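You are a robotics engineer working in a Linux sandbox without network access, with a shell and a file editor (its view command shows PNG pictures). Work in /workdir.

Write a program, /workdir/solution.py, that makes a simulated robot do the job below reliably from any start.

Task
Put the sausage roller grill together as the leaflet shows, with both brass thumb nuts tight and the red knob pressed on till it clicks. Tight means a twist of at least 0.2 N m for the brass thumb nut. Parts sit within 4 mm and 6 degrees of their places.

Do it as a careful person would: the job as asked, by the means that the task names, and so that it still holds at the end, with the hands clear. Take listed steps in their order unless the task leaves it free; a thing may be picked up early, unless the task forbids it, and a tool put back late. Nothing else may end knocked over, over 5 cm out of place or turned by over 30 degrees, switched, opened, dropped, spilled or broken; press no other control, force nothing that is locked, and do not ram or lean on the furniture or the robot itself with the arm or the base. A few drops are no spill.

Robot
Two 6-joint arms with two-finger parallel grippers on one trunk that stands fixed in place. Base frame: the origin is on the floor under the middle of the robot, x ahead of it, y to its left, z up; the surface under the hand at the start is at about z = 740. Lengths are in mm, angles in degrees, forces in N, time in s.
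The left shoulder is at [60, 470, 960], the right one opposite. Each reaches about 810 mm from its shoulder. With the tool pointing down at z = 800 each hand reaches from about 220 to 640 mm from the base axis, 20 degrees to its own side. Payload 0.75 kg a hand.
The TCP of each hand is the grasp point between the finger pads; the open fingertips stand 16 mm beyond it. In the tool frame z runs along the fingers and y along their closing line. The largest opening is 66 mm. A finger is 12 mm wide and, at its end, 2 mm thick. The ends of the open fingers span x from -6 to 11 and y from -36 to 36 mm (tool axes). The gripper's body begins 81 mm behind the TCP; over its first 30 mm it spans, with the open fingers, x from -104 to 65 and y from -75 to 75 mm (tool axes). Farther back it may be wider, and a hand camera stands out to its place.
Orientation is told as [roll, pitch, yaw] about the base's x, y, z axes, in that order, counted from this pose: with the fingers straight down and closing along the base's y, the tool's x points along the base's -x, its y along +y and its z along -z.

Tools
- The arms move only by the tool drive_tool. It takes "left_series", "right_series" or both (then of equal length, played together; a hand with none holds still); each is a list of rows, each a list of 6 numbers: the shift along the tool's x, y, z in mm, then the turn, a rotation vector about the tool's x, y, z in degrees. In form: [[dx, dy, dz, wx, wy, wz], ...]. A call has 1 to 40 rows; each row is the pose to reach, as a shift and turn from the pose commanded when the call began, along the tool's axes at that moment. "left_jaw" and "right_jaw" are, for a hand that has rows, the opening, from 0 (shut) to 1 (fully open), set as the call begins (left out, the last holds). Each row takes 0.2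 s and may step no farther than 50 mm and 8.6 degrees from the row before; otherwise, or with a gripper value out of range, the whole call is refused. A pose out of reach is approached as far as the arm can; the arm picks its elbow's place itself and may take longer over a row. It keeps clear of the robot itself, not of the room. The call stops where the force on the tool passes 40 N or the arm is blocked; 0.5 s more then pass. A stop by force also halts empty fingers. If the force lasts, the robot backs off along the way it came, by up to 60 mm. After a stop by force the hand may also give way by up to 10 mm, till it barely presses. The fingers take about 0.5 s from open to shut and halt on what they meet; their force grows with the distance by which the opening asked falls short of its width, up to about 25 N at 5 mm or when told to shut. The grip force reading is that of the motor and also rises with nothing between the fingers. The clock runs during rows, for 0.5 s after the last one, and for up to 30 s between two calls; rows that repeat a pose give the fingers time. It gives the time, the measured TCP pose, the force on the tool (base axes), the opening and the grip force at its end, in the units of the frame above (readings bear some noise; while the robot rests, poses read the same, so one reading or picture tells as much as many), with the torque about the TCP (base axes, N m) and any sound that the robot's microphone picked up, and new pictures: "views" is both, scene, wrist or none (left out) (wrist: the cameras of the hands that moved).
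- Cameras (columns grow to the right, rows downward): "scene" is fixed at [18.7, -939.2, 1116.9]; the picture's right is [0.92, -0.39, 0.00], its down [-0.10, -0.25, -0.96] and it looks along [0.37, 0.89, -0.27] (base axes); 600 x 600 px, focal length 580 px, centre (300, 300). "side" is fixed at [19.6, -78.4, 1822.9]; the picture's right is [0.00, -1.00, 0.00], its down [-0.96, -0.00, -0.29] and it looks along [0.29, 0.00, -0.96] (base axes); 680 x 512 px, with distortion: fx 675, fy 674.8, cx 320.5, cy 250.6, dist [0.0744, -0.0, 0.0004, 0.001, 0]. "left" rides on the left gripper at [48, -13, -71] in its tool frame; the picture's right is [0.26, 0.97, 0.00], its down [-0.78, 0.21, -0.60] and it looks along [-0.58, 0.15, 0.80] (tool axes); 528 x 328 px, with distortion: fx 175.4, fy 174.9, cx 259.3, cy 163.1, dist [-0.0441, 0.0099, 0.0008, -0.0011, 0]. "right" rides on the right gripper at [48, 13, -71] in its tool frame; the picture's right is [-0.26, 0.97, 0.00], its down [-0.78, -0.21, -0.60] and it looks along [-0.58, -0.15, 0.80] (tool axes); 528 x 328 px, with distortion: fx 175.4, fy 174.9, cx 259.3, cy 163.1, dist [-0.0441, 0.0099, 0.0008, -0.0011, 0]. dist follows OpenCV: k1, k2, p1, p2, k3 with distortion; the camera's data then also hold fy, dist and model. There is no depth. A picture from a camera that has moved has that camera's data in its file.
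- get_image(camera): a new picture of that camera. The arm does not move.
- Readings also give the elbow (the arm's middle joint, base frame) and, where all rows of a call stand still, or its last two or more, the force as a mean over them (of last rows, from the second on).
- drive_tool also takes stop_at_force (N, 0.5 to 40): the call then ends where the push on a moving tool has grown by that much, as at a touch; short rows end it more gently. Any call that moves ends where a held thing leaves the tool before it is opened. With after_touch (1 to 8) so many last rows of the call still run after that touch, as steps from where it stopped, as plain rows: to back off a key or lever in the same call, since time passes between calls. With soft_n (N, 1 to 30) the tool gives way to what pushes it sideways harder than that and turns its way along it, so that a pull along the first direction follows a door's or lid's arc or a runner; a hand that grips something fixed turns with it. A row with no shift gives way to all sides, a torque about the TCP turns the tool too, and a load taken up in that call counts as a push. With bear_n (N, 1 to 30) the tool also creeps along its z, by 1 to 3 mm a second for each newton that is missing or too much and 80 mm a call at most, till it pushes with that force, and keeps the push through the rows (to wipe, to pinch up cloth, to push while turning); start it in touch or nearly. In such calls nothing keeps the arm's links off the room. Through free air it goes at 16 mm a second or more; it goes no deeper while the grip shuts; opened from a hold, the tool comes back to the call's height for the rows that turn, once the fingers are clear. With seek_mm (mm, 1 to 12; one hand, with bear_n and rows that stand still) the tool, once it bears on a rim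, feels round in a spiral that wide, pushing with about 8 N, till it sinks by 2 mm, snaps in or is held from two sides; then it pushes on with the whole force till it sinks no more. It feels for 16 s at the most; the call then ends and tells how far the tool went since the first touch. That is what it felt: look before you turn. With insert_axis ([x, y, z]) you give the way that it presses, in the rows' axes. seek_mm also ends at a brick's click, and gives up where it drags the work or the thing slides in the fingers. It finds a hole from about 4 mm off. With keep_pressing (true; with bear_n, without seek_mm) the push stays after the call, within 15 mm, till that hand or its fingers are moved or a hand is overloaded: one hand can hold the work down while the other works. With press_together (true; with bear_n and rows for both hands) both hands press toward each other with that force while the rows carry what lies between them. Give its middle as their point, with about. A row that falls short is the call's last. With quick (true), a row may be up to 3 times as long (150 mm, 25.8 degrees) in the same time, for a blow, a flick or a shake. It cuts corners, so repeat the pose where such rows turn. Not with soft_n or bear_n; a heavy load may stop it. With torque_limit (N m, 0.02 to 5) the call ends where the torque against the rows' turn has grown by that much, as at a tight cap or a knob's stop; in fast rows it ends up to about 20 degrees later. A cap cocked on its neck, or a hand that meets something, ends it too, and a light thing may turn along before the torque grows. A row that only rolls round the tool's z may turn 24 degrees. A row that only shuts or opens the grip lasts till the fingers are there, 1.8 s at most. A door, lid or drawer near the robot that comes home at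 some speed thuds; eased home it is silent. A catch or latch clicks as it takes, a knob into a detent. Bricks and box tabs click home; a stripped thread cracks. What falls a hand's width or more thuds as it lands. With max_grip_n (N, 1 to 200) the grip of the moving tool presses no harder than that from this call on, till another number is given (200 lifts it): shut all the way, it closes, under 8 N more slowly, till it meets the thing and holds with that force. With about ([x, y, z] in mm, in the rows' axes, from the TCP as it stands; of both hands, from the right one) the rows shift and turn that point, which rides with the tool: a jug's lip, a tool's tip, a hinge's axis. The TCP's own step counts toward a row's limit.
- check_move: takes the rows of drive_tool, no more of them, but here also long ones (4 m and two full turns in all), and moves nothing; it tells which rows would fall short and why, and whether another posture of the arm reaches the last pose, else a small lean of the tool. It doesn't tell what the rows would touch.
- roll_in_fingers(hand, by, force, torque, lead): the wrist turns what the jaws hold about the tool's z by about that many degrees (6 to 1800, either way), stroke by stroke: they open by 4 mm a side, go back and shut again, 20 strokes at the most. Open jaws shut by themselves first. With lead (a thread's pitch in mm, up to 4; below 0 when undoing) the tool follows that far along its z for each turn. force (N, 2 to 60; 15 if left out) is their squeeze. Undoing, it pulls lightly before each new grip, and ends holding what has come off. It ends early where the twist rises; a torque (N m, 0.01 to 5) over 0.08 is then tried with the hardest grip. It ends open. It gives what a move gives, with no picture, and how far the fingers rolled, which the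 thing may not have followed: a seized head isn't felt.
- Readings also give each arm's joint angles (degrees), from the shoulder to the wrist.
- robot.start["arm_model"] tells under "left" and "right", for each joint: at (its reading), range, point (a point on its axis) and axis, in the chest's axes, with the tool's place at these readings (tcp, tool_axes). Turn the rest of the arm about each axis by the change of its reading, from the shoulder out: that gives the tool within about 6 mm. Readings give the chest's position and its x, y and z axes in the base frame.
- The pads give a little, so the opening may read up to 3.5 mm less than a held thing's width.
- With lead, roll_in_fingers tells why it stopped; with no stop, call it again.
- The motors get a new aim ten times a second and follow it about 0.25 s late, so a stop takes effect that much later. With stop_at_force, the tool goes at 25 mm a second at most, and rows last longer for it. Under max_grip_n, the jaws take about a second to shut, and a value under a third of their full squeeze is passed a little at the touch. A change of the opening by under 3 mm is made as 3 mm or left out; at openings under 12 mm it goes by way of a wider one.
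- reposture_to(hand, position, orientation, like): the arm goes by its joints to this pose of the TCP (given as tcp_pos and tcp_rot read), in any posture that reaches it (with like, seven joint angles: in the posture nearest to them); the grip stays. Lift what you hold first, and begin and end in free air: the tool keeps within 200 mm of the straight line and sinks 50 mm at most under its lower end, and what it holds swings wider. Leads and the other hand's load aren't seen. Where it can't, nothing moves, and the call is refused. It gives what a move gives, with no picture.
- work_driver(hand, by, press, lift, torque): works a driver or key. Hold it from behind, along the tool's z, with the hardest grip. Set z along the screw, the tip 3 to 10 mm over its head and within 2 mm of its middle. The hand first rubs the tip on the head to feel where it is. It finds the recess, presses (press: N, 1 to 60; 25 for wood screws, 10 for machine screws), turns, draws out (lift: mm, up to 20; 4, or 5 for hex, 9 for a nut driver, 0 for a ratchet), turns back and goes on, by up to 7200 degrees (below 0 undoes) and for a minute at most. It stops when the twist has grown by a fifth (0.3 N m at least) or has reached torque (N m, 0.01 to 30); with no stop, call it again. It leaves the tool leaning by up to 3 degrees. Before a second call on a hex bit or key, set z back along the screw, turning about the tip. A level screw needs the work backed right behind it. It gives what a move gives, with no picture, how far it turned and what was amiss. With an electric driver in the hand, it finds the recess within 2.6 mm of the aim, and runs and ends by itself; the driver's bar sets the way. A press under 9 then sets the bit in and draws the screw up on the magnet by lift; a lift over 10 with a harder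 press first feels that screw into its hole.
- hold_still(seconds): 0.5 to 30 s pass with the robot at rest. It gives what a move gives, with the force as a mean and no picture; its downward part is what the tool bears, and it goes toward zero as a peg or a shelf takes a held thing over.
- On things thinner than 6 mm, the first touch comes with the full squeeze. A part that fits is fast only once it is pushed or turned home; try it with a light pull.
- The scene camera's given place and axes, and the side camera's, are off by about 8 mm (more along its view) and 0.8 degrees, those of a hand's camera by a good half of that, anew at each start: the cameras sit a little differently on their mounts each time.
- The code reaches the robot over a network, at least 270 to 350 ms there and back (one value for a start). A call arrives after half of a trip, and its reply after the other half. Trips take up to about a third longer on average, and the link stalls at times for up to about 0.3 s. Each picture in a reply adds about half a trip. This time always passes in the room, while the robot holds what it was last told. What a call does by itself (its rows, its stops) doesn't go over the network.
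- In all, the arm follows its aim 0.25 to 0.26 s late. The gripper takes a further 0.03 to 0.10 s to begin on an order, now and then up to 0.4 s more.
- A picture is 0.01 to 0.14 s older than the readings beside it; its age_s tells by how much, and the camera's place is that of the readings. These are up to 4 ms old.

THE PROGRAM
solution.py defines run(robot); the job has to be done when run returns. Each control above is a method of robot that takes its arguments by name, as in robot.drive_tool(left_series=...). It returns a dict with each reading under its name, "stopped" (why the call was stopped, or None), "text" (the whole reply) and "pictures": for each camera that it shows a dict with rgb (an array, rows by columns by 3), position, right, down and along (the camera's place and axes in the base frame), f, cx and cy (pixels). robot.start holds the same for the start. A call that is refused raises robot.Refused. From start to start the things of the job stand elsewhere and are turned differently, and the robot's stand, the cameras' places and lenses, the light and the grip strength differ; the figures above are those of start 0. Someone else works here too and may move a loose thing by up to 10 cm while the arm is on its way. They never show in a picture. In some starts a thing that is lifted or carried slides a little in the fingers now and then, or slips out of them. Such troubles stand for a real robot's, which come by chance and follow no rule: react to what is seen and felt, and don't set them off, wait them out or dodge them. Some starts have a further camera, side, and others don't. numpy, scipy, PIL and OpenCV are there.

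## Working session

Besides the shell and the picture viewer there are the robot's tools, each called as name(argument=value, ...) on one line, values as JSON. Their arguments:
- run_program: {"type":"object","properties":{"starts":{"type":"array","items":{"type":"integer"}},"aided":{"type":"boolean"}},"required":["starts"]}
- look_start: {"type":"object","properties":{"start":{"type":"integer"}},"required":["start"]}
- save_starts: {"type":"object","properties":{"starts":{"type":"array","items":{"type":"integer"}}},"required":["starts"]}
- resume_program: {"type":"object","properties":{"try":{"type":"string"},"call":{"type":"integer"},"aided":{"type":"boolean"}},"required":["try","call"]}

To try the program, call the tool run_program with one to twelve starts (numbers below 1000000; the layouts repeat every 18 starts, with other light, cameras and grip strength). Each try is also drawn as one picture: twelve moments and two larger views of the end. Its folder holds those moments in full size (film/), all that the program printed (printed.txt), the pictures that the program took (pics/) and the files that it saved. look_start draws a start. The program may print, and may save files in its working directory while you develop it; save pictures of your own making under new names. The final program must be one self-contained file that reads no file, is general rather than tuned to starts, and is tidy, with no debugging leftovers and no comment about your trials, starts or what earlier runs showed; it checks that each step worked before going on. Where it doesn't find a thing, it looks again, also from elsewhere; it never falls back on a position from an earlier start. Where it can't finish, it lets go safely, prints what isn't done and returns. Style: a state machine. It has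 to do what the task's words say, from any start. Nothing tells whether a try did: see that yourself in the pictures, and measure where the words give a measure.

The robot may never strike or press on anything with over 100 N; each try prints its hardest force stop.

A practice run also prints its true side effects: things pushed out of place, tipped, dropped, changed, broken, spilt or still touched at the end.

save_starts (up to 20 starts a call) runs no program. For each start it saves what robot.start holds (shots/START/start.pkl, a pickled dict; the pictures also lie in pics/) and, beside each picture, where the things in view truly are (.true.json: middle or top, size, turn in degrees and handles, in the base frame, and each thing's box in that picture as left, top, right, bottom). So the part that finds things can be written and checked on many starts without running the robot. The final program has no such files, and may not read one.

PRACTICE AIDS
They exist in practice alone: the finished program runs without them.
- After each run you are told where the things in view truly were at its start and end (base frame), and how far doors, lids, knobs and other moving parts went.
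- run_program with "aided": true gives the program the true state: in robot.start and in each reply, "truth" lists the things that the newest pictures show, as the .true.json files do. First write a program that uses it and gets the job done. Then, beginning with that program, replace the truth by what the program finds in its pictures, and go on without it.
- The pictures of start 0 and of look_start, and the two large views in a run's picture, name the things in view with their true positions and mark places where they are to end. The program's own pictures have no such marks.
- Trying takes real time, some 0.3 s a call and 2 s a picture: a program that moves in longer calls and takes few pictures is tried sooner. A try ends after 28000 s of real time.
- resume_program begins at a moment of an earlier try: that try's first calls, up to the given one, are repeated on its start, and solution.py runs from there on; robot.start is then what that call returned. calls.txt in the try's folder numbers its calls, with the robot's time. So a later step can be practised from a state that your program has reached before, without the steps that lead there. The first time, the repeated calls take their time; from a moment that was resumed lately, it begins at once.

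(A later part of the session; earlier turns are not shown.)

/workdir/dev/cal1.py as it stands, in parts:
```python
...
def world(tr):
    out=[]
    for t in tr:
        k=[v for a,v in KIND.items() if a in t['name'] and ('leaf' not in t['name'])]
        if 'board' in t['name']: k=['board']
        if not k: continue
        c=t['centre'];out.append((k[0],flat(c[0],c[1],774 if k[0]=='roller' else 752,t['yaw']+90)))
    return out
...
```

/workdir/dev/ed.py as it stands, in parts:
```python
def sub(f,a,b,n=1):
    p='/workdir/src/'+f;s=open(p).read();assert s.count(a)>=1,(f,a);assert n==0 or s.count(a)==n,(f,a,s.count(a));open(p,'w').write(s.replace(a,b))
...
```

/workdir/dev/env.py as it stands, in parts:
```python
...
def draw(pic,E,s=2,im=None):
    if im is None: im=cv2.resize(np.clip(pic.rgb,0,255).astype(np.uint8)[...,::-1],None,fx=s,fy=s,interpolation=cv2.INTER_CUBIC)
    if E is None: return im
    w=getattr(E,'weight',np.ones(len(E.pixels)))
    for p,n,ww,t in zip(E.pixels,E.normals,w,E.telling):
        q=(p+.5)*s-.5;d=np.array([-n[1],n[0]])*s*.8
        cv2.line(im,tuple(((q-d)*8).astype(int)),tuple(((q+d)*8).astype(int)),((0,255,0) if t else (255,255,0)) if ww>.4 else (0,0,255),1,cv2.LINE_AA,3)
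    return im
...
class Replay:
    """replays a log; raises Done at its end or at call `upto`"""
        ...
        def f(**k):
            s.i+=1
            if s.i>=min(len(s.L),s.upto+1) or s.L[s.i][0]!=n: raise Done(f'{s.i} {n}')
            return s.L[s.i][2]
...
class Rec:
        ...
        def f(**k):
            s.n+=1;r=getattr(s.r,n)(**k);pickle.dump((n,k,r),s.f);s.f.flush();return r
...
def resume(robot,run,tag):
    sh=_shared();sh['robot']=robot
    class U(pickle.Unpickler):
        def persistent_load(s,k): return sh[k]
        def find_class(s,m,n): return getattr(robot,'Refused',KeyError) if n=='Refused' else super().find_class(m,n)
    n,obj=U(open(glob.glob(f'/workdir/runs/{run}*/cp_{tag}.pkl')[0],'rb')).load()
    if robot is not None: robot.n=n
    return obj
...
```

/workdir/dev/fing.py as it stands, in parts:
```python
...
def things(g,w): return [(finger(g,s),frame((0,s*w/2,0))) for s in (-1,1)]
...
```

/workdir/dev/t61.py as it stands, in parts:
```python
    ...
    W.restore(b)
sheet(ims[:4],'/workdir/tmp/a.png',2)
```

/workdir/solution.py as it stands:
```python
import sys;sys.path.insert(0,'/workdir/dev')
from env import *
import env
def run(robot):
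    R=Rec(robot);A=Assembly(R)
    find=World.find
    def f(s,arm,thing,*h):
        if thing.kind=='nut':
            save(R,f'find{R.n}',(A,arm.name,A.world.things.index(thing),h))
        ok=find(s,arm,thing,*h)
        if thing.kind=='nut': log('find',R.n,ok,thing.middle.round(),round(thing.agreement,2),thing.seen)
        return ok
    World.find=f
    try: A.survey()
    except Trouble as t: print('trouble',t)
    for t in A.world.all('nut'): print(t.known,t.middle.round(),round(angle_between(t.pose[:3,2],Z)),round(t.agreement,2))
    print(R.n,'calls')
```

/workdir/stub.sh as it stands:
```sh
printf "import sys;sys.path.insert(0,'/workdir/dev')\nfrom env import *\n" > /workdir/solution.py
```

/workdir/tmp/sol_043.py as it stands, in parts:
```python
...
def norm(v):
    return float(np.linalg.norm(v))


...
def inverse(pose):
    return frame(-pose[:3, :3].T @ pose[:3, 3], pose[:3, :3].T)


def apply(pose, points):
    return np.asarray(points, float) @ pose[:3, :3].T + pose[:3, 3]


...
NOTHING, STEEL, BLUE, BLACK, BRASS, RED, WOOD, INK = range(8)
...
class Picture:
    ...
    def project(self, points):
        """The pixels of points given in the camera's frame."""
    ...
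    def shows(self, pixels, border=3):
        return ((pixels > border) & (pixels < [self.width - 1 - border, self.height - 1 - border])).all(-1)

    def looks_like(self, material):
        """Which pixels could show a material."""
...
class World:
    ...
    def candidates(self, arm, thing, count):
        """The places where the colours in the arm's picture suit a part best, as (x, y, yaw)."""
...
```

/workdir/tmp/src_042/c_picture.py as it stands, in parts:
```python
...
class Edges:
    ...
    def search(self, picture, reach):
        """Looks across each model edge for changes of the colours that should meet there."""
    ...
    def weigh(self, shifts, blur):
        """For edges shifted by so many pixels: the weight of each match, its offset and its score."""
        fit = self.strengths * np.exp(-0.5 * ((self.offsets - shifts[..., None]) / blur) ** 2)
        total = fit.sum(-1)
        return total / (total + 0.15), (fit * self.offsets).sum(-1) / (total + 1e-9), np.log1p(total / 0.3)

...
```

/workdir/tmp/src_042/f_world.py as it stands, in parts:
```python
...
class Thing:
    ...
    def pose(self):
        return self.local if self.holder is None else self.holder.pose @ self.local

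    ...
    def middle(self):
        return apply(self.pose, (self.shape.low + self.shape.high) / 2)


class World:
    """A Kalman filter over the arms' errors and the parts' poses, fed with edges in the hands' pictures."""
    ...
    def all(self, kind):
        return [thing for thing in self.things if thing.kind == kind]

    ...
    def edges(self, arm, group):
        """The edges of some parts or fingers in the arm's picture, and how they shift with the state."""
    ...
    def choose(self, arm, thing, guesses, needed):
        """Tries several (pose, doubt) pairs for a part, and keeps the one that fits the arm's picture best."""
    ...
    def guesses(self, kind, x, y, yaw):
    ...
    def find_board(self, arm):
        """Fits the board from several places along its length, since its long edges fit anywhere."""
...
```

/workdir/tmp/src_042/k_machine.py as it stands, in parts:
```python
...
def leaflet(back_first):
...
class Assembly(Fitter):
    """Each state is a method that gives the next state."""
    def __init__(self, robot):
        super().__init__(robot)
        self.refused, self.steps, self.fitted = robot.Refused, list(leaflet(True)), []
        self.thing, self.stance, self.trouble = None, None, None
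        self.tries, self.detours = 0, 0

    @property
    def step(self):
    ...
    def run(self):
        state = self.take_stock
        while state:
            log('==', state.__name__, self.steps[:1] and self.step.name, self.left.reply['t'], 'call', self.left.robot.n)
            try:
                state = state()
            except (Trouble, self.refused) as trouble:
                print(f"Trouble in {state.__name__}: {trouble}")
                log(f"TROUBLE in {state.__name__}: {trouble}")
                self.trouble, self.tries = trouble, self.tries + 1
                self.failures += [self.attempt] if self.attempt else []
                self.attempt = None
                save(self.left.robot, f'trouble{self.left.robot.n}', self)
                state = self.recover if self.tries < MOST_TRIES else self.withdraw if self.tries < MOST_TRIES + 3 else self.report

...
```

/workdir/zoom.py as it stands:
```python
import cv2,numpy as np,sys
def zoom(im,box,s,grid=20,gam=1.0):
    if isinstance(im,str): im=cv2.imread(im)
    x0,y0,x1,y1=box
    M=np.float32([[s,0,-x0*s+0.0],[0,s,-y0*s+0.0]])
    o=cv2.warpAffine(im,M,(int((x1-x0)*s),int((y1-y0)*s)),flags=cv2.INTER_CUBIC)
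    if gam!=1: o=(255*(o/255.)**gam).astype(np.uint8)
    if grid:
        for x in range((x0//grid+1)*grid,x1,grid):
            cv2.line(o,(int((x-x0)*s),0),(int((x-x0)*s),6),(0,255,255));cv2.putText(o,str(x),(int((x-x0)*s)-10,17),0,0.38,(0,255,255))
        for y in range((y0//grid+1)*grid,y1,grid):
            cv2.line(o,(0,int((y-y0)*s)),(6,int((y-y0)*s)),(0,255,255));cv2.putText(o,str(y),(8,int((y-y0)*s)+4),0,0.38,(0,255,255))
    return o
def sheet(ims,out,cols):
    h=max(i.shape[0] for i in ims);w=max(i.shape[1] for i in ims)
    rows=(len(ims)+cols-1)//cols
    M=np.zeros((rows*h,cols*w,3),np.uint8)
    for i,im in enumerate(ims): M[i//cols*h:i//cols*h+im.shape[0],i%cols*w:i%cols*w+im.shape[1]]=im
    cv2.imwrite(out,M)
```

```bash
cd /workdir && cp tmp/sol_043.py solution.py && export OMP_NUM_THREADS=1 OPENBLAS_NUM_THREADS=1 && cat > dev/t70.py <<'EOF'
from env import *
import env
env.log=lambda *a:None
TR={'20054':(290,-43),'21602':(290,-43),'21620':(290,-43),'21638':(290,-43),'21603':(282,-82),'21607':(384,-515),'21616':(341,-169),'21634':(341,-169)}
class Dummy: n=0
ims=[]
for st in sys.argv[1:]:
    run=f'044_start{st}'
    for n in sorted(int(f.split('find')[-1][:-4]) for f in glob.glob(f'/workdir/runs/{run}/cp_find*.pkl')):
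        A,name,idx,h=resume(Dummy(),run,f'find{n}');W=A.world;arm=getattr(A,name);th=W.things[idx];th.known=False
        p=np.r_[TR[st],752];loc=apply(inverse(arm.camera),p);px=arm.picture.project(loc[None])[0]
        if not arm.picture.shows(px): continue
        found=W.candidates(arm,th,3)
        m=arm.picture.looks_like(BRASS)
        u,v=px.astype(int);box=(slice(max(v-24,0),v+24),slice(max(u-24,0),u+24))
        im=np.clip(arm.picture.rgb[box],0,255).astype(np.uint8)[...,::-1];mm=np.repeat(m[box][...,None]*255,3,2).astype(np.uint8)
        ims.append(cv2.resize(np.hstack([im,mm]),(384,192),interpolation=cv2.INTER_NEAREST));cv2.putText(ims[-1],f'{st} {n}',(2,14),0,.5,(0,255,255))
        print(st,n,name,len(h),f'dist {norm(loc):.0f}',[(round(s,2),round(norm(np.array([x,y])-TR[st]))) for s,x,y,_ in found])
sheet(ims,'/workdir/tmp/a.png',4)
EOF
cd dev && python t70.py 20054 21638 21602 21620 21603 21607 21616 21634
```

```text
20054 33 right 0 dist 407 [(0.94, 8), (0.61, 362), (0.46, 475)]
20054 38 right 0 dist 366 [(0.76, 7), (0.58, 362), (0.45, 421)]
20054 40 right 0 dist 646 [(0.69, 34), (0.56, 366), (0.4, 34)]
20054 46 left 0 dist 512 [(0.91, 20), (0.37, 383), (0.37, 405)]
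20054 59 right 0 dist 311 [(0.94, 11), (0.6, 362), (0.47, 472)]
20054 64 right 0 dist 267 [(0.91, 7), (0.4, 304), (0.41, 463)]
21638 32 right 0 dist 405 [(0.95, 6), (0.63, 358), (0.47, 473)]
21638 37 right 0 dist 357 [(0.94, 9), (0.5, 350), (0.44, 418)]
21638 39 right 0 dist 646 [(0.8, 26), (0.58, 358), (0.44, 7)]
21638 45 left 0 dist 519 [(0.76, 23), (0.37, 533), (0.38, 66)]
21638 58 right 0 dist 308 [(0.88, 8), (0.59, 358), (0.5, 464)]
21638 61 right 1 dist 173 [(0.89, 10), (0.51, 283), (0.4, 103)]
21638 65 right 0 dist 265 [(0.95, 9), (0.43, 241), (0.43, 262)]
21638 67 right 1 dist 168 [(0.9, 12), (0.46, 286), (0.4, 100)]
21602 33 right 0 dist 406 [(0.98, 8), (0.62, 362), (0.46, 472)]
21602 36 right 1 dist 171 [(0.9, 7), (0.51, 286), (0.4, 76)]
21620 34 right 0 dist 411 [(0.95, 18), (0.6, 370), (0.47, 485)]
21620 37 right 1 dist 173 [(0.94, 11), (0.5, 294), (0.41, 55)]
21603 34 right 0 dist 376 [(0.93, 6), (0.59, 243), (0.46, 393)]
21603 37 right 1 dist 173 [(0.77, 6), (0.55, 328), (0.54, 227)]
21607 22 right 0 dist 222 [(0.95, 181), (0.85, 14), (0.4, 327)]
21607 24 right 0 dist 255 [(0.98, 14), (0.58, 181), (0.44, 243)]
21607 26 right 1 dist 171 [(0.77, 8), (0.52, 176), (0.45, 227)]
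21616 38 right 0 dist 502 [(0.6, 257), (0.4, 113), (0.38, 147)]
21616 40 right 0 dist 384 [(1.0, 5), (0.6, 257), (0.48, 401)]
21616 43 right 1 dist 168 [(0.96, 10), (0.56, 326), (0.49, 241)]
21634 38 right 0 dist 503 [(0.58, 261), (0.44, 11), (0.45, 408)]
21634 40 right 0 dist 383 [(0.94, 5), (0.58, 256), (0.48, 399)]
21634 43 right 1 dist 171 [(0.94, 9), (0.55, 240), (0.54, 330)]
```

View /workdir/tmp/a.png

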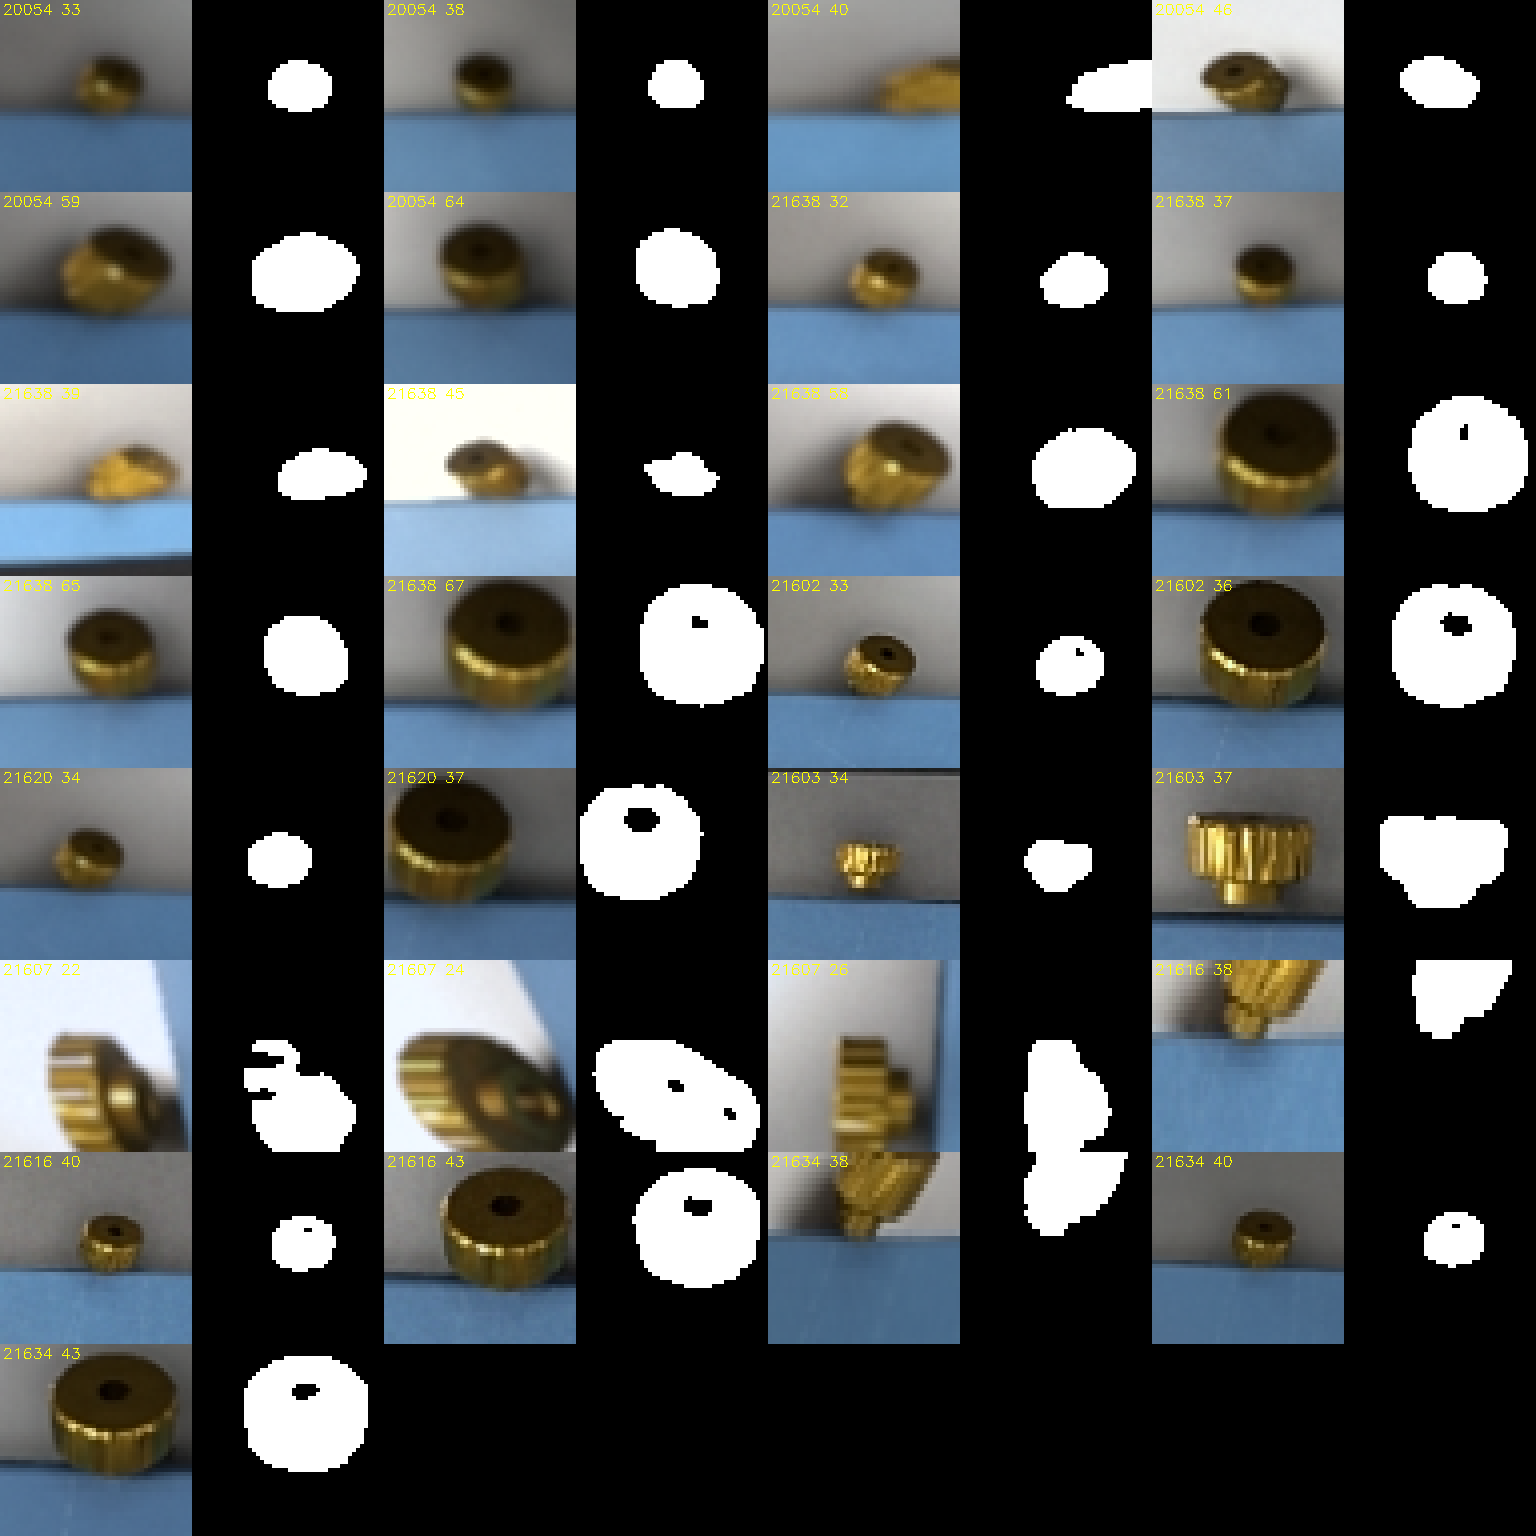

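```bash
cd /workdir && export OMP_NUM_THREADS=1 OPENBLAS_NUM_THREADS=1 && cat > dev/t71.py <<'EOF'
from env import *
import env
env.log=lambda *a:None
TR={'20054':(290,-43),'21602':(290,-43),'21620':(290,-43),'21638':(290,-43),'21603':(282,-82),'21607':(384,-515),'21616':(341,-169),'21634':(341,-169)}
class Dummy: n=0
ims=[]
for st in sys.argv[1:]:
    run=f'044_start{st}'
    for n in sorted(int(f.split('find')[-1][:-4]) for f in glob.glob(f'/workdir/runs/{run}/cp_find*.pkl')):
        A,name,idx,h=resume(Dummy(),run,f'find{n}');W=A.world;arm=getattr(A,name);th=W.things[idx];th.known=False
        p=np.r_[TR[st],752];loc=apply(inverse(arm.camera),p);px=arm.picture.project(loc[None])[0]
        if not arm.picture.shows(px): continue
        found=W.candidates(arm,th,3)
        s,*spot=min(found,key=lambda f:norm(np.array(f[1:3])-TR[st]))
        ok=W.choose(arm,th,list(W.guesses('nut',*spot)),0.15)
        print(st,n,f'dist {norm(loc):.0f} colour {s:.2f}',ok,f'{th.agreement:.2f}/{th.seen:.0f}',th.middle.round(),th.pose[:3,2].round(2))
        if ok:
            E,_=W.edges(arm,[th]);E.search(arm.picture,4);E.weight=E.weigh(np.zeros(len(E.points)),1.)[0]
            im=draw(arm.picture,E,6);u,v=(px*6).astype(int);im=im[max(v-150,0):v+150,max(u-150,0):u+150];im=cv2.resize(im,(300,300));cv2.putText(im,f'{st} {n} {th.agreement:.2f}',(2,14),0,.5,(0,255,255));ims.append(im)
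sheet(ims,'/workdir/tmp/a.png',5)
EOF
cd dev && python t71.py 20054 21638 21602 21620 21616
```

```text
20054 33 dist 407 colour 0.94 True 0.55/19 [287. -44. 751.] [-0.83  0.06  0.56]
20054 38 dist 366 colour 0.76 True 0.54/16 [288. -42. 748.] [ 0. -0. -1.]
20054 40 dist 646 colour 0.40 False 0.00/0 [0. 0. 8.] [0. 0. 1.]
20054 46 dist 512 colour 0.91 True 0.29/19 [285. -24. 753.] [ 1.   -0.08 -0.  ]
20054 59 dist 311 colour 0.94 True 0.53/24 [286. -44. 753.] [-0.8  0.6 -0. ]
20054 64 dist 267 colour 0.91 True 0.48/23 [285. -40. 751.] [-0.74 -0.36  0.57]
21638 32 dist 405 colour 0.95 True 0.54/19 [288. -39. 751.] [-0.82  0.07  0.56]
21638 37 dist 357 colour 0.94 True 0.52/17 [288. -38. 748.] [ 0. -0. -1.]
21638 39 dist 646 colour 0.44 True 0.57/22 [284. -38. 753.] [0. 1. 0.]
21638 45 dist 519 colour 0.76 True 0.25/15 [291. -19. 753.] [-0.89 -0.46  0.  ]
21638 58 dist 308 colour 0.88 True 0.60/24 [287. -40. 753.] [-0.81  0.58 -0.  ]
21638 61 dist 173 colour 0.89 True 0.54/36 [286. -38. 751.] [-0.83  0.03  0.56]
21638 65 dist 265 colour 0.95 True 0.63/24 [286. -39. 748.] [ 0. -0. -1.]
21638 67 dist 168 colour 0.90 True 0.62/36 [286. -38. 751.] [-0.83  0.02  0.56]
21602 33 dist 406 colour 0.98 True 0.69/18 [287. -42. 751.] [-0.83  0.07  0.56]
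21602 36 dist 171 colour 0.90 True 0.73/36 [287. -41. 751.] [-0.82  0.02  0.57]
21620 34 dist 411 colour 0.95 True 0.58/19 [288. -53. 751.] [-0.82  0.08  0.56]
21620 37 dist 173 colour 0.94 True 0.67/37 [287. -51. 751.] [-0.82  0.04  0.57]
21616 38 dist 502 colour 0.40 False 0.00/0 [ 0. -0.  8.] [0. 0. 1.]
21616 40 dist 384 colour 1.00 True 0.73/17 [ 339. -165.  751.] [-0.83  0.02  0.56]
21616 43 dist 168 colour 0.96 True 0.74/36 [ 338. -165.  751.] [-0.83 -0.02  0.56]
```

View /workdir/tmp/a.png

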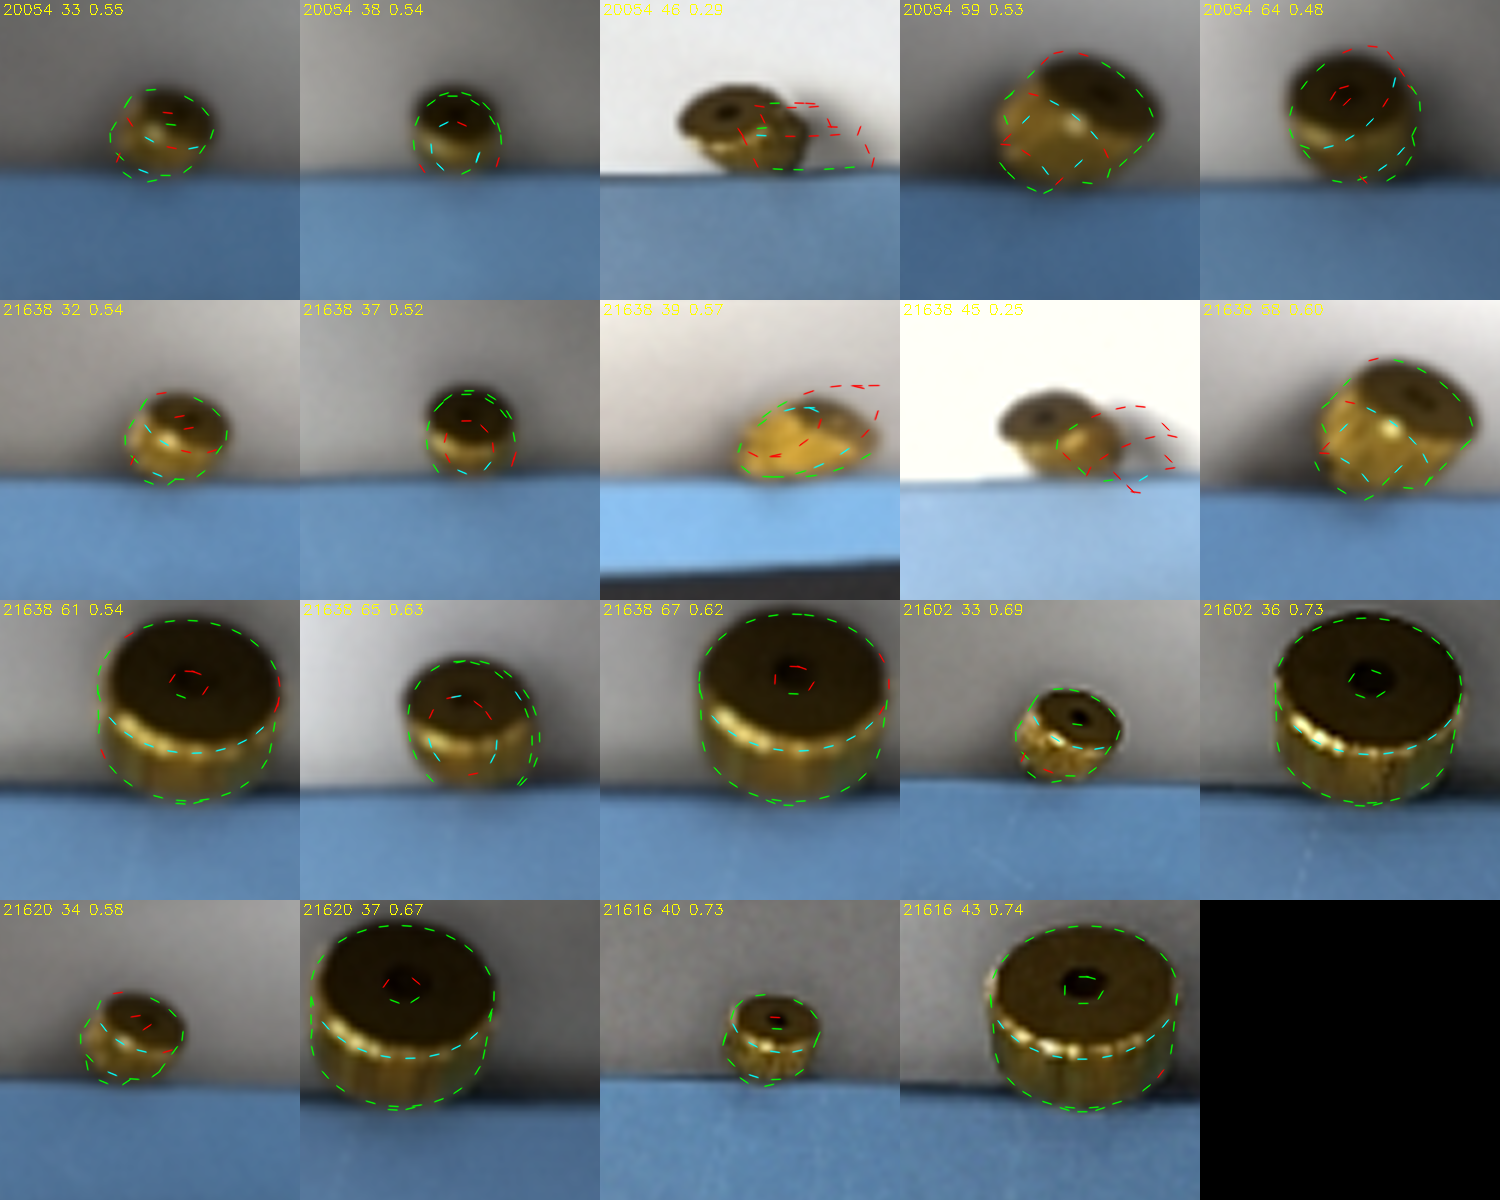

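```bash
cd /workdir && cat runs/04[0124]_*/log.txt runs/038_*/log.txt | grep -E "spotted|located" | python -c "
import sys,re,collections,numpy as np
d=collections.defaultdict(list)
for l in sys.stdin:
    w=l.split();m=re.search(r'(\d\.\d\d)/(\d+)',l)
    d[w[0],w[1]].append(float(m[1]))
for k,v in sorted(d.items()): print(k,len(v),np.sort(v)[:10],np.median(v))
"; grep -c "" runs/043_*/printed.txt | head -0; cat runs/04[12]_*/log.txt | grep -E "track nut 0" | awk '{print $5}' | cut -d/ -f1 | sort -n | awk '{a[NR]=$1} END{print NR,a[1],a[int(NR*.01)+1],a[int(NR*.05)],a[int(NR*.2)],a[int(NR/2)]}'; grep -n "def find(" -A12 src/f_world.py; grep -n "def recover" -A8 src/k_machine.py;  grep -n "def take_stock" -A8 src/k_machine.py
```

```text
('located', 'bar') 94 [0.76 0.76 0.76 0.76 0.77 0.77 0.77 0.77 0.77 0.77] 0.79
('located', 'body') 47 [0.53 0.53 0.55 0.55 0.55 0.55 0.57 0.57 0.57 0.58] 0.63
('located', 'cradle') 48 [0.69 0.71 0.71 0.71 0.71 0.71 0.71 0.72 0.72 0.72] 0.73
('located', 'knob') 47 [0.84 0.84 0.84 0.85 0.85 0.85 0.85 0.85 0.85 0.85] 0.85
('located', 'nut') 93 [0.6  0.61 0.62 0.64 0.65 0.66 0.67 0.68 0.68 0.69] 0.83
('located', 'pan') 47 [0.7  0.72 0.73 0.74 0.74 0.75 0.76 0.76 0.76 0.77] 0.79
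('spotted', 'bar') 96 [0.72 0.73 0.74 0.74 0.74 0.74 0.74 0.74 0.74 0.74] 0.78
('spotted', 'body') 115 [0.31 0.47 0.47 0.48 0.48 0.48 0.48 0.48 0.49 0.49] 0.57
('spotted', 'cradle') 48 [0.62 0.63 0.63 0.64 0.64 0.64 0.64 0.64 0.65 0.65] 0.68
('spotted', 'knob') 47 [0.61 0.69 0.71 0.71 0.72 0.72 0.73 0.74 0.74 0.75] 0.77
('spotted', 'nut') 98 [0.57 0.58 0.6  0.6  0.6  0.62 0.63 0.63 0.63 0.63] 0.73
('spotted', 'pan') 50 [0.63 0.67 0.67 0.68 0.68 0.68 0.68 0.68 0.69 0.69] 0.705
('spotted', 'roller') 25 [0.56 0.57 0.57 0.57 0.58 0.59 0.59 0.6  0.6  0.6 ] 0.61
1103 0.00 0.38 0.50 0.60 0.68
358:    def find(self, arm, thing, *hints):
359-        """Looks for a part anywhere in the arm's picture, and at some poses that are hinted at."""
360-        thing.known = False
361-        found = self.candidates(arm, thing, 3)
362-        least, needed = 0.3 if thing.kind in ("board", "body") else 0.45, 0.47 if thing.kind in ("body", "cradle") else 0.56
363-        spots = [spot for score, *spot in found if score > max(least, found[0][0] - 0.15)]
364-        guesses = [guess for spot in spots for guess in self.guesses(thing.kind, *spot)]
365-        return self.choose(arm, thing, guesses + [(hint, resting(4, 2)) for hint in hints], needed)
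366-
367-    def find_board(self, arm):
368-        """Fits the board from several places along its length, since its long edges fit anywhere."""
369-        (board,), before = self.all("board"), self.snapshot()
370-        if not board.known:
155:    def recover(self):
156-        """After a trouble: sees anew where the body and the part are, and goes on from there."""
157-        self.free_hands()
158-        if not all(thing.met for thing in self.world.things):
159-            return self.take_stock
160-        self.confirm(self.body)
161-        if not self.thing:
162-            return self.fetch if self.steps else self.withdraw
163-        if self.thing.holder is self.cradle:
51:    def take_stock(self):
52-        self.survey()
53-        self.steps = list(leaflet(self.body.pose[:2, 0] @ (1, 0.5) > 0))
54-        if ONLY: self.steps = [s for s in self.steps if s.name in ONLY or s.kind in ONLY]
55-        return self.choose
56-
57-    def choose(self):
58-        """Takes on the next step, with the nearest part that can be brought to its place."""
59-        self.thing, self.attempt, self.failures, self.tries, self.detours = None, None, [], 0, 0
```

```bash
cd /workdir && for f in runs/03[5-9]_*/printed.txt runs/04[0-3]_*/printed.txt; do n=$(grep -c -E "left the tool|no longer in the fingers" $f); if [ $n -gt 0 ]; then echo "$(dirname $f | cut -d/ -f2): $(grep -A1 -E 'left the tool|no longer in the fingers' $f | sed 's/; the commanded.*//;s/Trouble in //;s/the held thing left the tool/LEFT/' | tr '\n' '|') => $(tail -1 $f | cut -c1-40)"; fi; done; ls -d runs/03[5-9]_* runs/04[0-3]_* | wc -l
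```

```text
035_start72: fit: stopped in row 7 (right hand): LEFT|Done: bar 2| => The grill is put together.
035_start75: fit: stopped in row 4 (right hand): LEFT|Done: the pan| => The grill is put together.
035_start76: fetch: stopped in row 3 (left hand): LEFT|fetch: stopped in row 3 (left hand): LEFT|fetch: stopped in row 3 (left hand): LEFT|fetch: stopped in row 8 (left hand): LEFT|fetch: the grip on the roller missed| => Not done: roller 1, roller 2, roller 3, 
035_start80: fit: stopped in row 6 (right hand): LEFT|Done: nut 1| => Not done: nut 2, the knob
035_start82: recover: stopped in row 4 (right hand): LEFT|recover: the pan was not found| => Not done: the pan, roller 1, roller 2, r
035_start86: fetch: stopped in row 3 (right hand): LEFT|fetch: the bar has been moved| => The grill is put together.
035_start88: fetch: stopped in row 3 (right hand): LEFT|fetch: the nut has shifted in the fingers|recover: stopped in row 1 (right hand): LEFT|Done: nut 2| => The grill is put together.
035_start89: fit: stopped in row 4 (left hand): LEFT|Done: roller 5| => The grill is put together.
038_start136: fetch: stopped in row 3 (left hand): LEFT|Done: roller 3| => The grill is put together.
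038_start76: fetch: stopped in row 4 (left hand): LEFT|Done: roller 2| => The grill is put together.
039_start9016: fetch: stopped in row 4 (left hand): LEFT|recover: the roller was not found| => Not done: roller 3, roller 4, roller 5, 
040_start9016: fetch: stopped in row 5 (left hand): LEFT|recover: the roller was not found| => Not done: roller 2, roller 3, roller 4, 
041_start3794: fetch: the roller is no longer in the fingers|Done: roller 4| => The grill is put together.
041_start3970: fetch: stopped in row 3 (right hand): LEFT|fetch: stopped in row 3 (right hand): LEFT|Done: the pan| => The grill is put together.
042_start7030: fetch: stopped in row 3 (left hand): LEFT|Done: roller 1| => The grill is put together.
043_start20016: fetch: stopped in row 5 (left hand): LEFT|recover: the roller was not found| => Not done: roller 5, bar 1, bar 2, nut 1,
043_start20111: fit: stopped in row 5 (right hand): LEFT|Done: bar 1| => The grill is put together.
043_start20130: fit: stopped in row 1 (right hand): LEFT|Done: the pan| => The grill is put together.
77
```

```bash
cd /workdir && export OMP_NUM_THREADS=1 OPENBLAS_NUM_THREADS=1 && cd dev && python - <<'EOF'
from ed import sub
sub('f_world.py','''        """Looks for a part anywhere in the arm's picture, and at some poses that are hinted at."""
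        thing.known = False
        found = self.candidates(arm, thing, 3)
        least, needed = 0.3 if thing.kind in ("board", "body") else 0.45, 0.47 if thing.kind in ("body", "cradle") else 0.56
''','''        """Looks for a part anywhere in the arm's picture, and at some poses that are hinted at.

        Where the colours leave little doubt, fewer edges have to fit, since they fade in shade and blur.
        """
        thing.known = False
        found = self.candidates(arm, thing, 3)
        least = 0.3 if thing.kind in ("board", "body") else 0.45
        needed = 0.47 if thing.kind in ("body", "cradle") else np.interp(found[0][0], (0.62, 0.8), (0.56, 0.45))
''')
sub('k_machine.py','''        if not all(thing.met for thing in self.world.things):
''','''        if not self.surveyed:
''')
sub('k_machine.py','''        self.steps = list(leaflet(self.body.pose[:2, 0] @ (1, 0.5) > 0))
''','''        self.surveyed, self.steps = True, list(leaflet(self.body.pose[:2, 0] @ (1, 0.5) > 0))
''')
sub('k_machine.py','''        self.tries, self.detours = 0, 0

''','''        self.surveyed, self.tries, self.detours = False, 0, 0

''')
EOF
cat > t72.py <<'EOF'
# board / finger / body agreement in the survey of logged runs
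from env import *
import env
env.log=lambda *a:None
for run in sys.argv[1:]:
    R=Replay(run,12);out=[]
    fb=World.find_board
    def f(s,arm):
        ok=fb(s,arm);b=s.all('board')[0];out.append(f'{arm.name[0]} {ok} {b.agreement:.2f}/{b.seen:.0f}');return ok
    World.find_board=f
    A=Assembly(R);fing=[round(a.agreement,2) for a in A.arms]
    try: A.find_board()
    except Done: pass
    World.find_board=fb
    print(run,fing,out)
EOF
python t72.py 044_start20054 044_start21638 044_start21620 044_start21602
```

```text
044_start20054 [np.float64(0.85), np.float64(0.83)] ['r True 0.69/210', 'l True 0.76/159']
044_start21638 [np.float64(0.85), np.float64(0.8)] ['r True 0.68/223', 'l True 0.75/159']
044_start21620 [np.float64(0.86), np.float64(0.82)] ['r True 0.71/205', 'l True 0.75/164']
044_start21602 [np.float64(0.83), np.float64(0.85)] ['r True 0.74/210', 'l True 0.77/157']
```

save_starts(starts=[30006,30007,30008,30009,30010,30011,30012,30013,30014,30015,30016,30017,30018,30019,30020,30021,30022,30023,30024,30026])

```text
shots/30006: start.pkl, pics/000_scene.true.json, pics/000_right.true.json, pics/000_left.true.json, pics/000_side.true.json
shots/30007: start.pkl, pics/000_scene.true.json, pics/000_right.true.json, pics/000_left.true.json, pics/000_side.true.json
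shots/30008: start.pkl, pics/000_scene.true.json, pics/000_right.true.json, pics/000_left.true.json, pics/000_side.true.json
shots/30009: start.pkl, pics/000_scene.true.json, pics/000_right.true.json, pics/000_left.true.json, pics/000_side.true.json
shots/30010: start.pkl, pics/000_scene.true.json, pics/000_right.true.json, pics/000_left.true.json, pics/000_side.true.json
shots/30011: start.pkl, pics/000_scene.true.json, pics/000_right.true.json, pics/000_left.true.json, pics/000_side.true.json
shots/30012: start.pkl, pics/000_scene.true.json, pics/000_right.true.json, pics/000_left.true.json, pics/000_side.true.json
shots/30013: start.pkl, pics/000_scene.true.json, pics/000_right.true.json, pics/000_left.true.json, pics/000_side.true.json
shots/30014: start.pkl, pics/000_scene.true.json, pics/000_right.true.json, pics/000_left.true.json, pics/000_side.true.json
shots/30015: start.pkl, pics/000_scene.true.json, pics/000_right.true.json, pics/000_left.true.json, pics/000_side.true.json
shots/30016: start.pkl, pics/000_scene.true.json, pics/000_right.true.json, pics/000_left.true.json, pics/000_side.true.json
shots/30017: start.pkl, pics/000_scene.true.json, pics/000_right.true.json, pics/000_left.true.json, pics/000_side.true.json
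shots/30018: start.pkl, pics/000_scene.true.json, pics/000_right.true.json, pics/000_left.true.json, pics/000_side.true.json
shots/30019: start.pkl, pics/000_scene.true.json, pics/000_right.true.json, pics/000_left.true.json, pics/000_side.true.json
shots/30020: start.pkl, pics/000_scene.true.json, pics/000_right.true.json, pics/000_left.true.json, pics/000_side.true.json
shots/30021: start.pkl, pics/000_scene.true.json, pics/000_right.true.json, pics/000_left.true.json, pics/000_side.true.json
shots/30022: start.pkl, pics/000_scene.true.json, pics/000_right.true.json, pics/000_left.true.json, pics/000_side.true.json
shots/30023: start.pkl, pics/000_scene.true.json, pics/000_right.true.json, pics/000_left.true.json, pics/000_side.true.json
shots/30024: start.pkl, pics/000_scene.true.json, pics/000_right.true.json, pics/000_left.true.json, pics/000_side.true.json
shots/30026: start.pkl, pics/000_scene.true.json, pics/000_right.true.json, pics/000_left.true.json, pics/000_side.true.json
```

save_starts(starts=[30027,30031,30034,30035,30036,30037,30038,30039,30040,30041,30042,30044,30045,30049,30052,30053,30054,30056,30058,30059])

```text
shots/30027: start.pkl, pics/000_scene.true.json, pics/000_right.true.json, pics/000_left.true.json, pics/000_side.true.json
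shots/30031: start.pkl, pics/000_scene.true.json, pics/000_right.true.json, pics/000_left.true.json, pics/000_side.true.json
shots/30034: start.pkl, pics/000_scene.true.json, pics/000_right.true.json, pics/000_left.true.json, pics/000_side.true.json
shots/30035: start.pkl, pics/000_scene.true.json, pics/000_right.true.json, pics/000_left.true.json, pics/000_side.true.json
shots/30036: start.pkl, pics/000_scene.true.json, pics/000_right.true.json, pics/000_left.true.json, pics/000_side.true.json
shots/30037: start.pkl, pics/000_scene.true.json, pics/000_right.true.json, pics/000_left.true.json, pics/000_side.true.json
shots/30038: start.pkl, pics/000_scene.true.json, pics/000_right.true.json, pics/000_left.true.json, pics/000_side.true.json
shots/30039: start.pkl, pics/000_scene.true.json, pics/000_right.true.json, pics/000_left.true.json, pics/000_side.true.json
shots/30040: start.pkl, pics/000_scene.true.json, pics/000_right.true.json, pics/000_left.true.json, pics/000_side.true.json
shots/30041: start.pkl, pics/000_scene.true.json, pics/000_right.true.json, pics/000_left.true.json, pics/000_side.true.json
shots/30042: start.pkl, pics/000_scene.true.json, pics/000_right.true.json, pics/000_left.true.json, pics/000_side.true.json
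shots/30044: start.pkl, pics/000_scene.true.json, pics/000_right.true.json, pics/000_left.true.json, pics/000_side.true.json
shots/30045: start.pkl, pics/000_scene.true.json, pics/000_right.true.json, pics/000_left.true.json, pics/000_side.true.json
shots/30049: start.pkl, pics/000_scene.true.json, pics/000_right.true.json, pics/000_left.true.json, pics/000_side.true.json
shots/30052: start.pkl, pics/000_scene.true.json, pics/000_right.true.json, pics/000_left.true.json, pics/000_side.true.json
shots/30053: start.pkl, pics/000_scene.true.json, pics/000_right.true.json, pics/000_left.true.json, pics/000_side.true.json
shots/30054: start.pkl, pics/000_scene.true.json, pics/000_right.true.json, pics/000_left.true.json, pics/000_side.true.json
shots/30056: start.pkl, pics/000_scene.true.json, pics/000_right.true.json, pics/000_left.true.json, pics/000_side.true.json
shots/30058: start.pkl, pics/000_scene.true.json, pics/000_right.true.json, pics/000_left.true.json, pics/000_side.true.json
shots/30059: start.pkl, pics/000_scene.true.json, pics/000_right.true.json, pics/000_left.true.json, pics/000_side.true.json
```

```bash
cd /workdir && export OMP_NUM_THREADS=1 && cat > dev/t73.py <<'EOF'
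import glob,cv2,numpy as np
def stats(f):
    im=cv2.imread(f).astype(np.float32);g=im.mean(2)
    def gm(s):
        b=cv2.GaussianBlur(g,(0,0),s);return np.hypot(cv2.Sobel(b,cv2.CV_32F,1,0),cv2.Sobel(b,cv2.CV_32F,0,1))
    sharp=np.percentile(gm(.7),99)/np.percentile(gm(2.5),99)
    fing=im[g<60];noise=np.median(np.abs(g-cv2.blur(g,(3,3)))[(g>70)&(g<200)])
    grey=(np.ptp(im,axis=2)<.25*g)&(g>50)&(im.max(2)<245);c=np.median(im[grey]/g[grey,None],axis=0)
    return sharp,np.median(g[g>60]),(im.max(2)>250).mean(),noise,c[2]-c[0]
rows=[]
for d in sorted(glob.glob('shots/300??'))+['runs/043_start20054','runs/044_start21638']:
    s=int(d[-5:]);rows.append((s,s%18,*stats(d+'/pics/000_right.png'),*stats(d+'/pics/000_left.png')))
R=np.array(rows);np.set_printoptions(precision=2,suppress=True,linewidth=150)
for name,col,sg in(('r blur',2,1),('l blur',7,1),('r dark',3,1),('r burnt',4,-1),('l burnt',9,-1),('r noise',5,-1),('r warm',6,-1),('r cold',6,1)):
    o=np.argsort(sg*R[:,col]);print(name,'median',np.median(R[:,col]).round(2),[(int(R[i,0]),int(R[i,1]),round(float(R[i,col]),2)) for i in o[:6]])
EOF
python dev/t73.py
```

```text
r blur median 2.07 [(30038, 14, 1.72), (20054, 2, 1.73), (30059, 17, 1.73), (30044, 2, 1.75), (30016, 10, 1.76), (30021, 15, 1.77)]
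l blur median 2.07 [(30011, 5, 1.69), (30009, 3, 1.78), (30007, 1, 1.88), (21638, 2, 1.92), (30049, 7, 1.93), (30039, 15, 1.93)]
r dark median 134.0 [(30035, 11, 113.0), (30020, 14, 119.0), (30006, 0, 121.67), (30038, 14, 122.33), (30045, 3, 123.33), (30014, 8, 124.33)]
r burnt median 0.04 [(30024, 0, 0.09), (30021, 15, 0.08), (30008, 2, 0.08), (30017, 11, 0.07), (30049, 7, 0.07), (30022, 16, 0.06)]
l burnt median 0.02 [(21638, 2, 0.17), (30044, 2, 0.08), (30018, 12, 0.07), (30041, 17, 0.07), (30053, 11, 0.07), (30049, 7, 0.06)]
r noise median 0.89 [(30024, 0, 1.74), (30019, 13, 1.7), (30056, 14, 1.67), (30035, 11, 1.63), (30052, 10, 1.63), (30011, 5, 1.52)]
r warm median 0.05 [(30045, 3, 0.13), (30010, 4, 0.13), (30018, 12, 0.11), (30021, 15, 0.11), (30035, 11, 0.1), (30058, 16, 0.1)]
r cold median 0.05 [(30014, 8, -0.05), (30015, 9, -0.04), (30023, 17, -0.03), (30038, 14, -0.02), (20054, 2, -0.02), (30020, 14, -0.01)]
```

```bash
cd /workdir && sh stub.sh && rm -rf tmp/src_045 && cp -r src tmp/src_045; df -h /workdir | tail -1
```

```text
/dev/vda        252G   17G   65G  21% /
```

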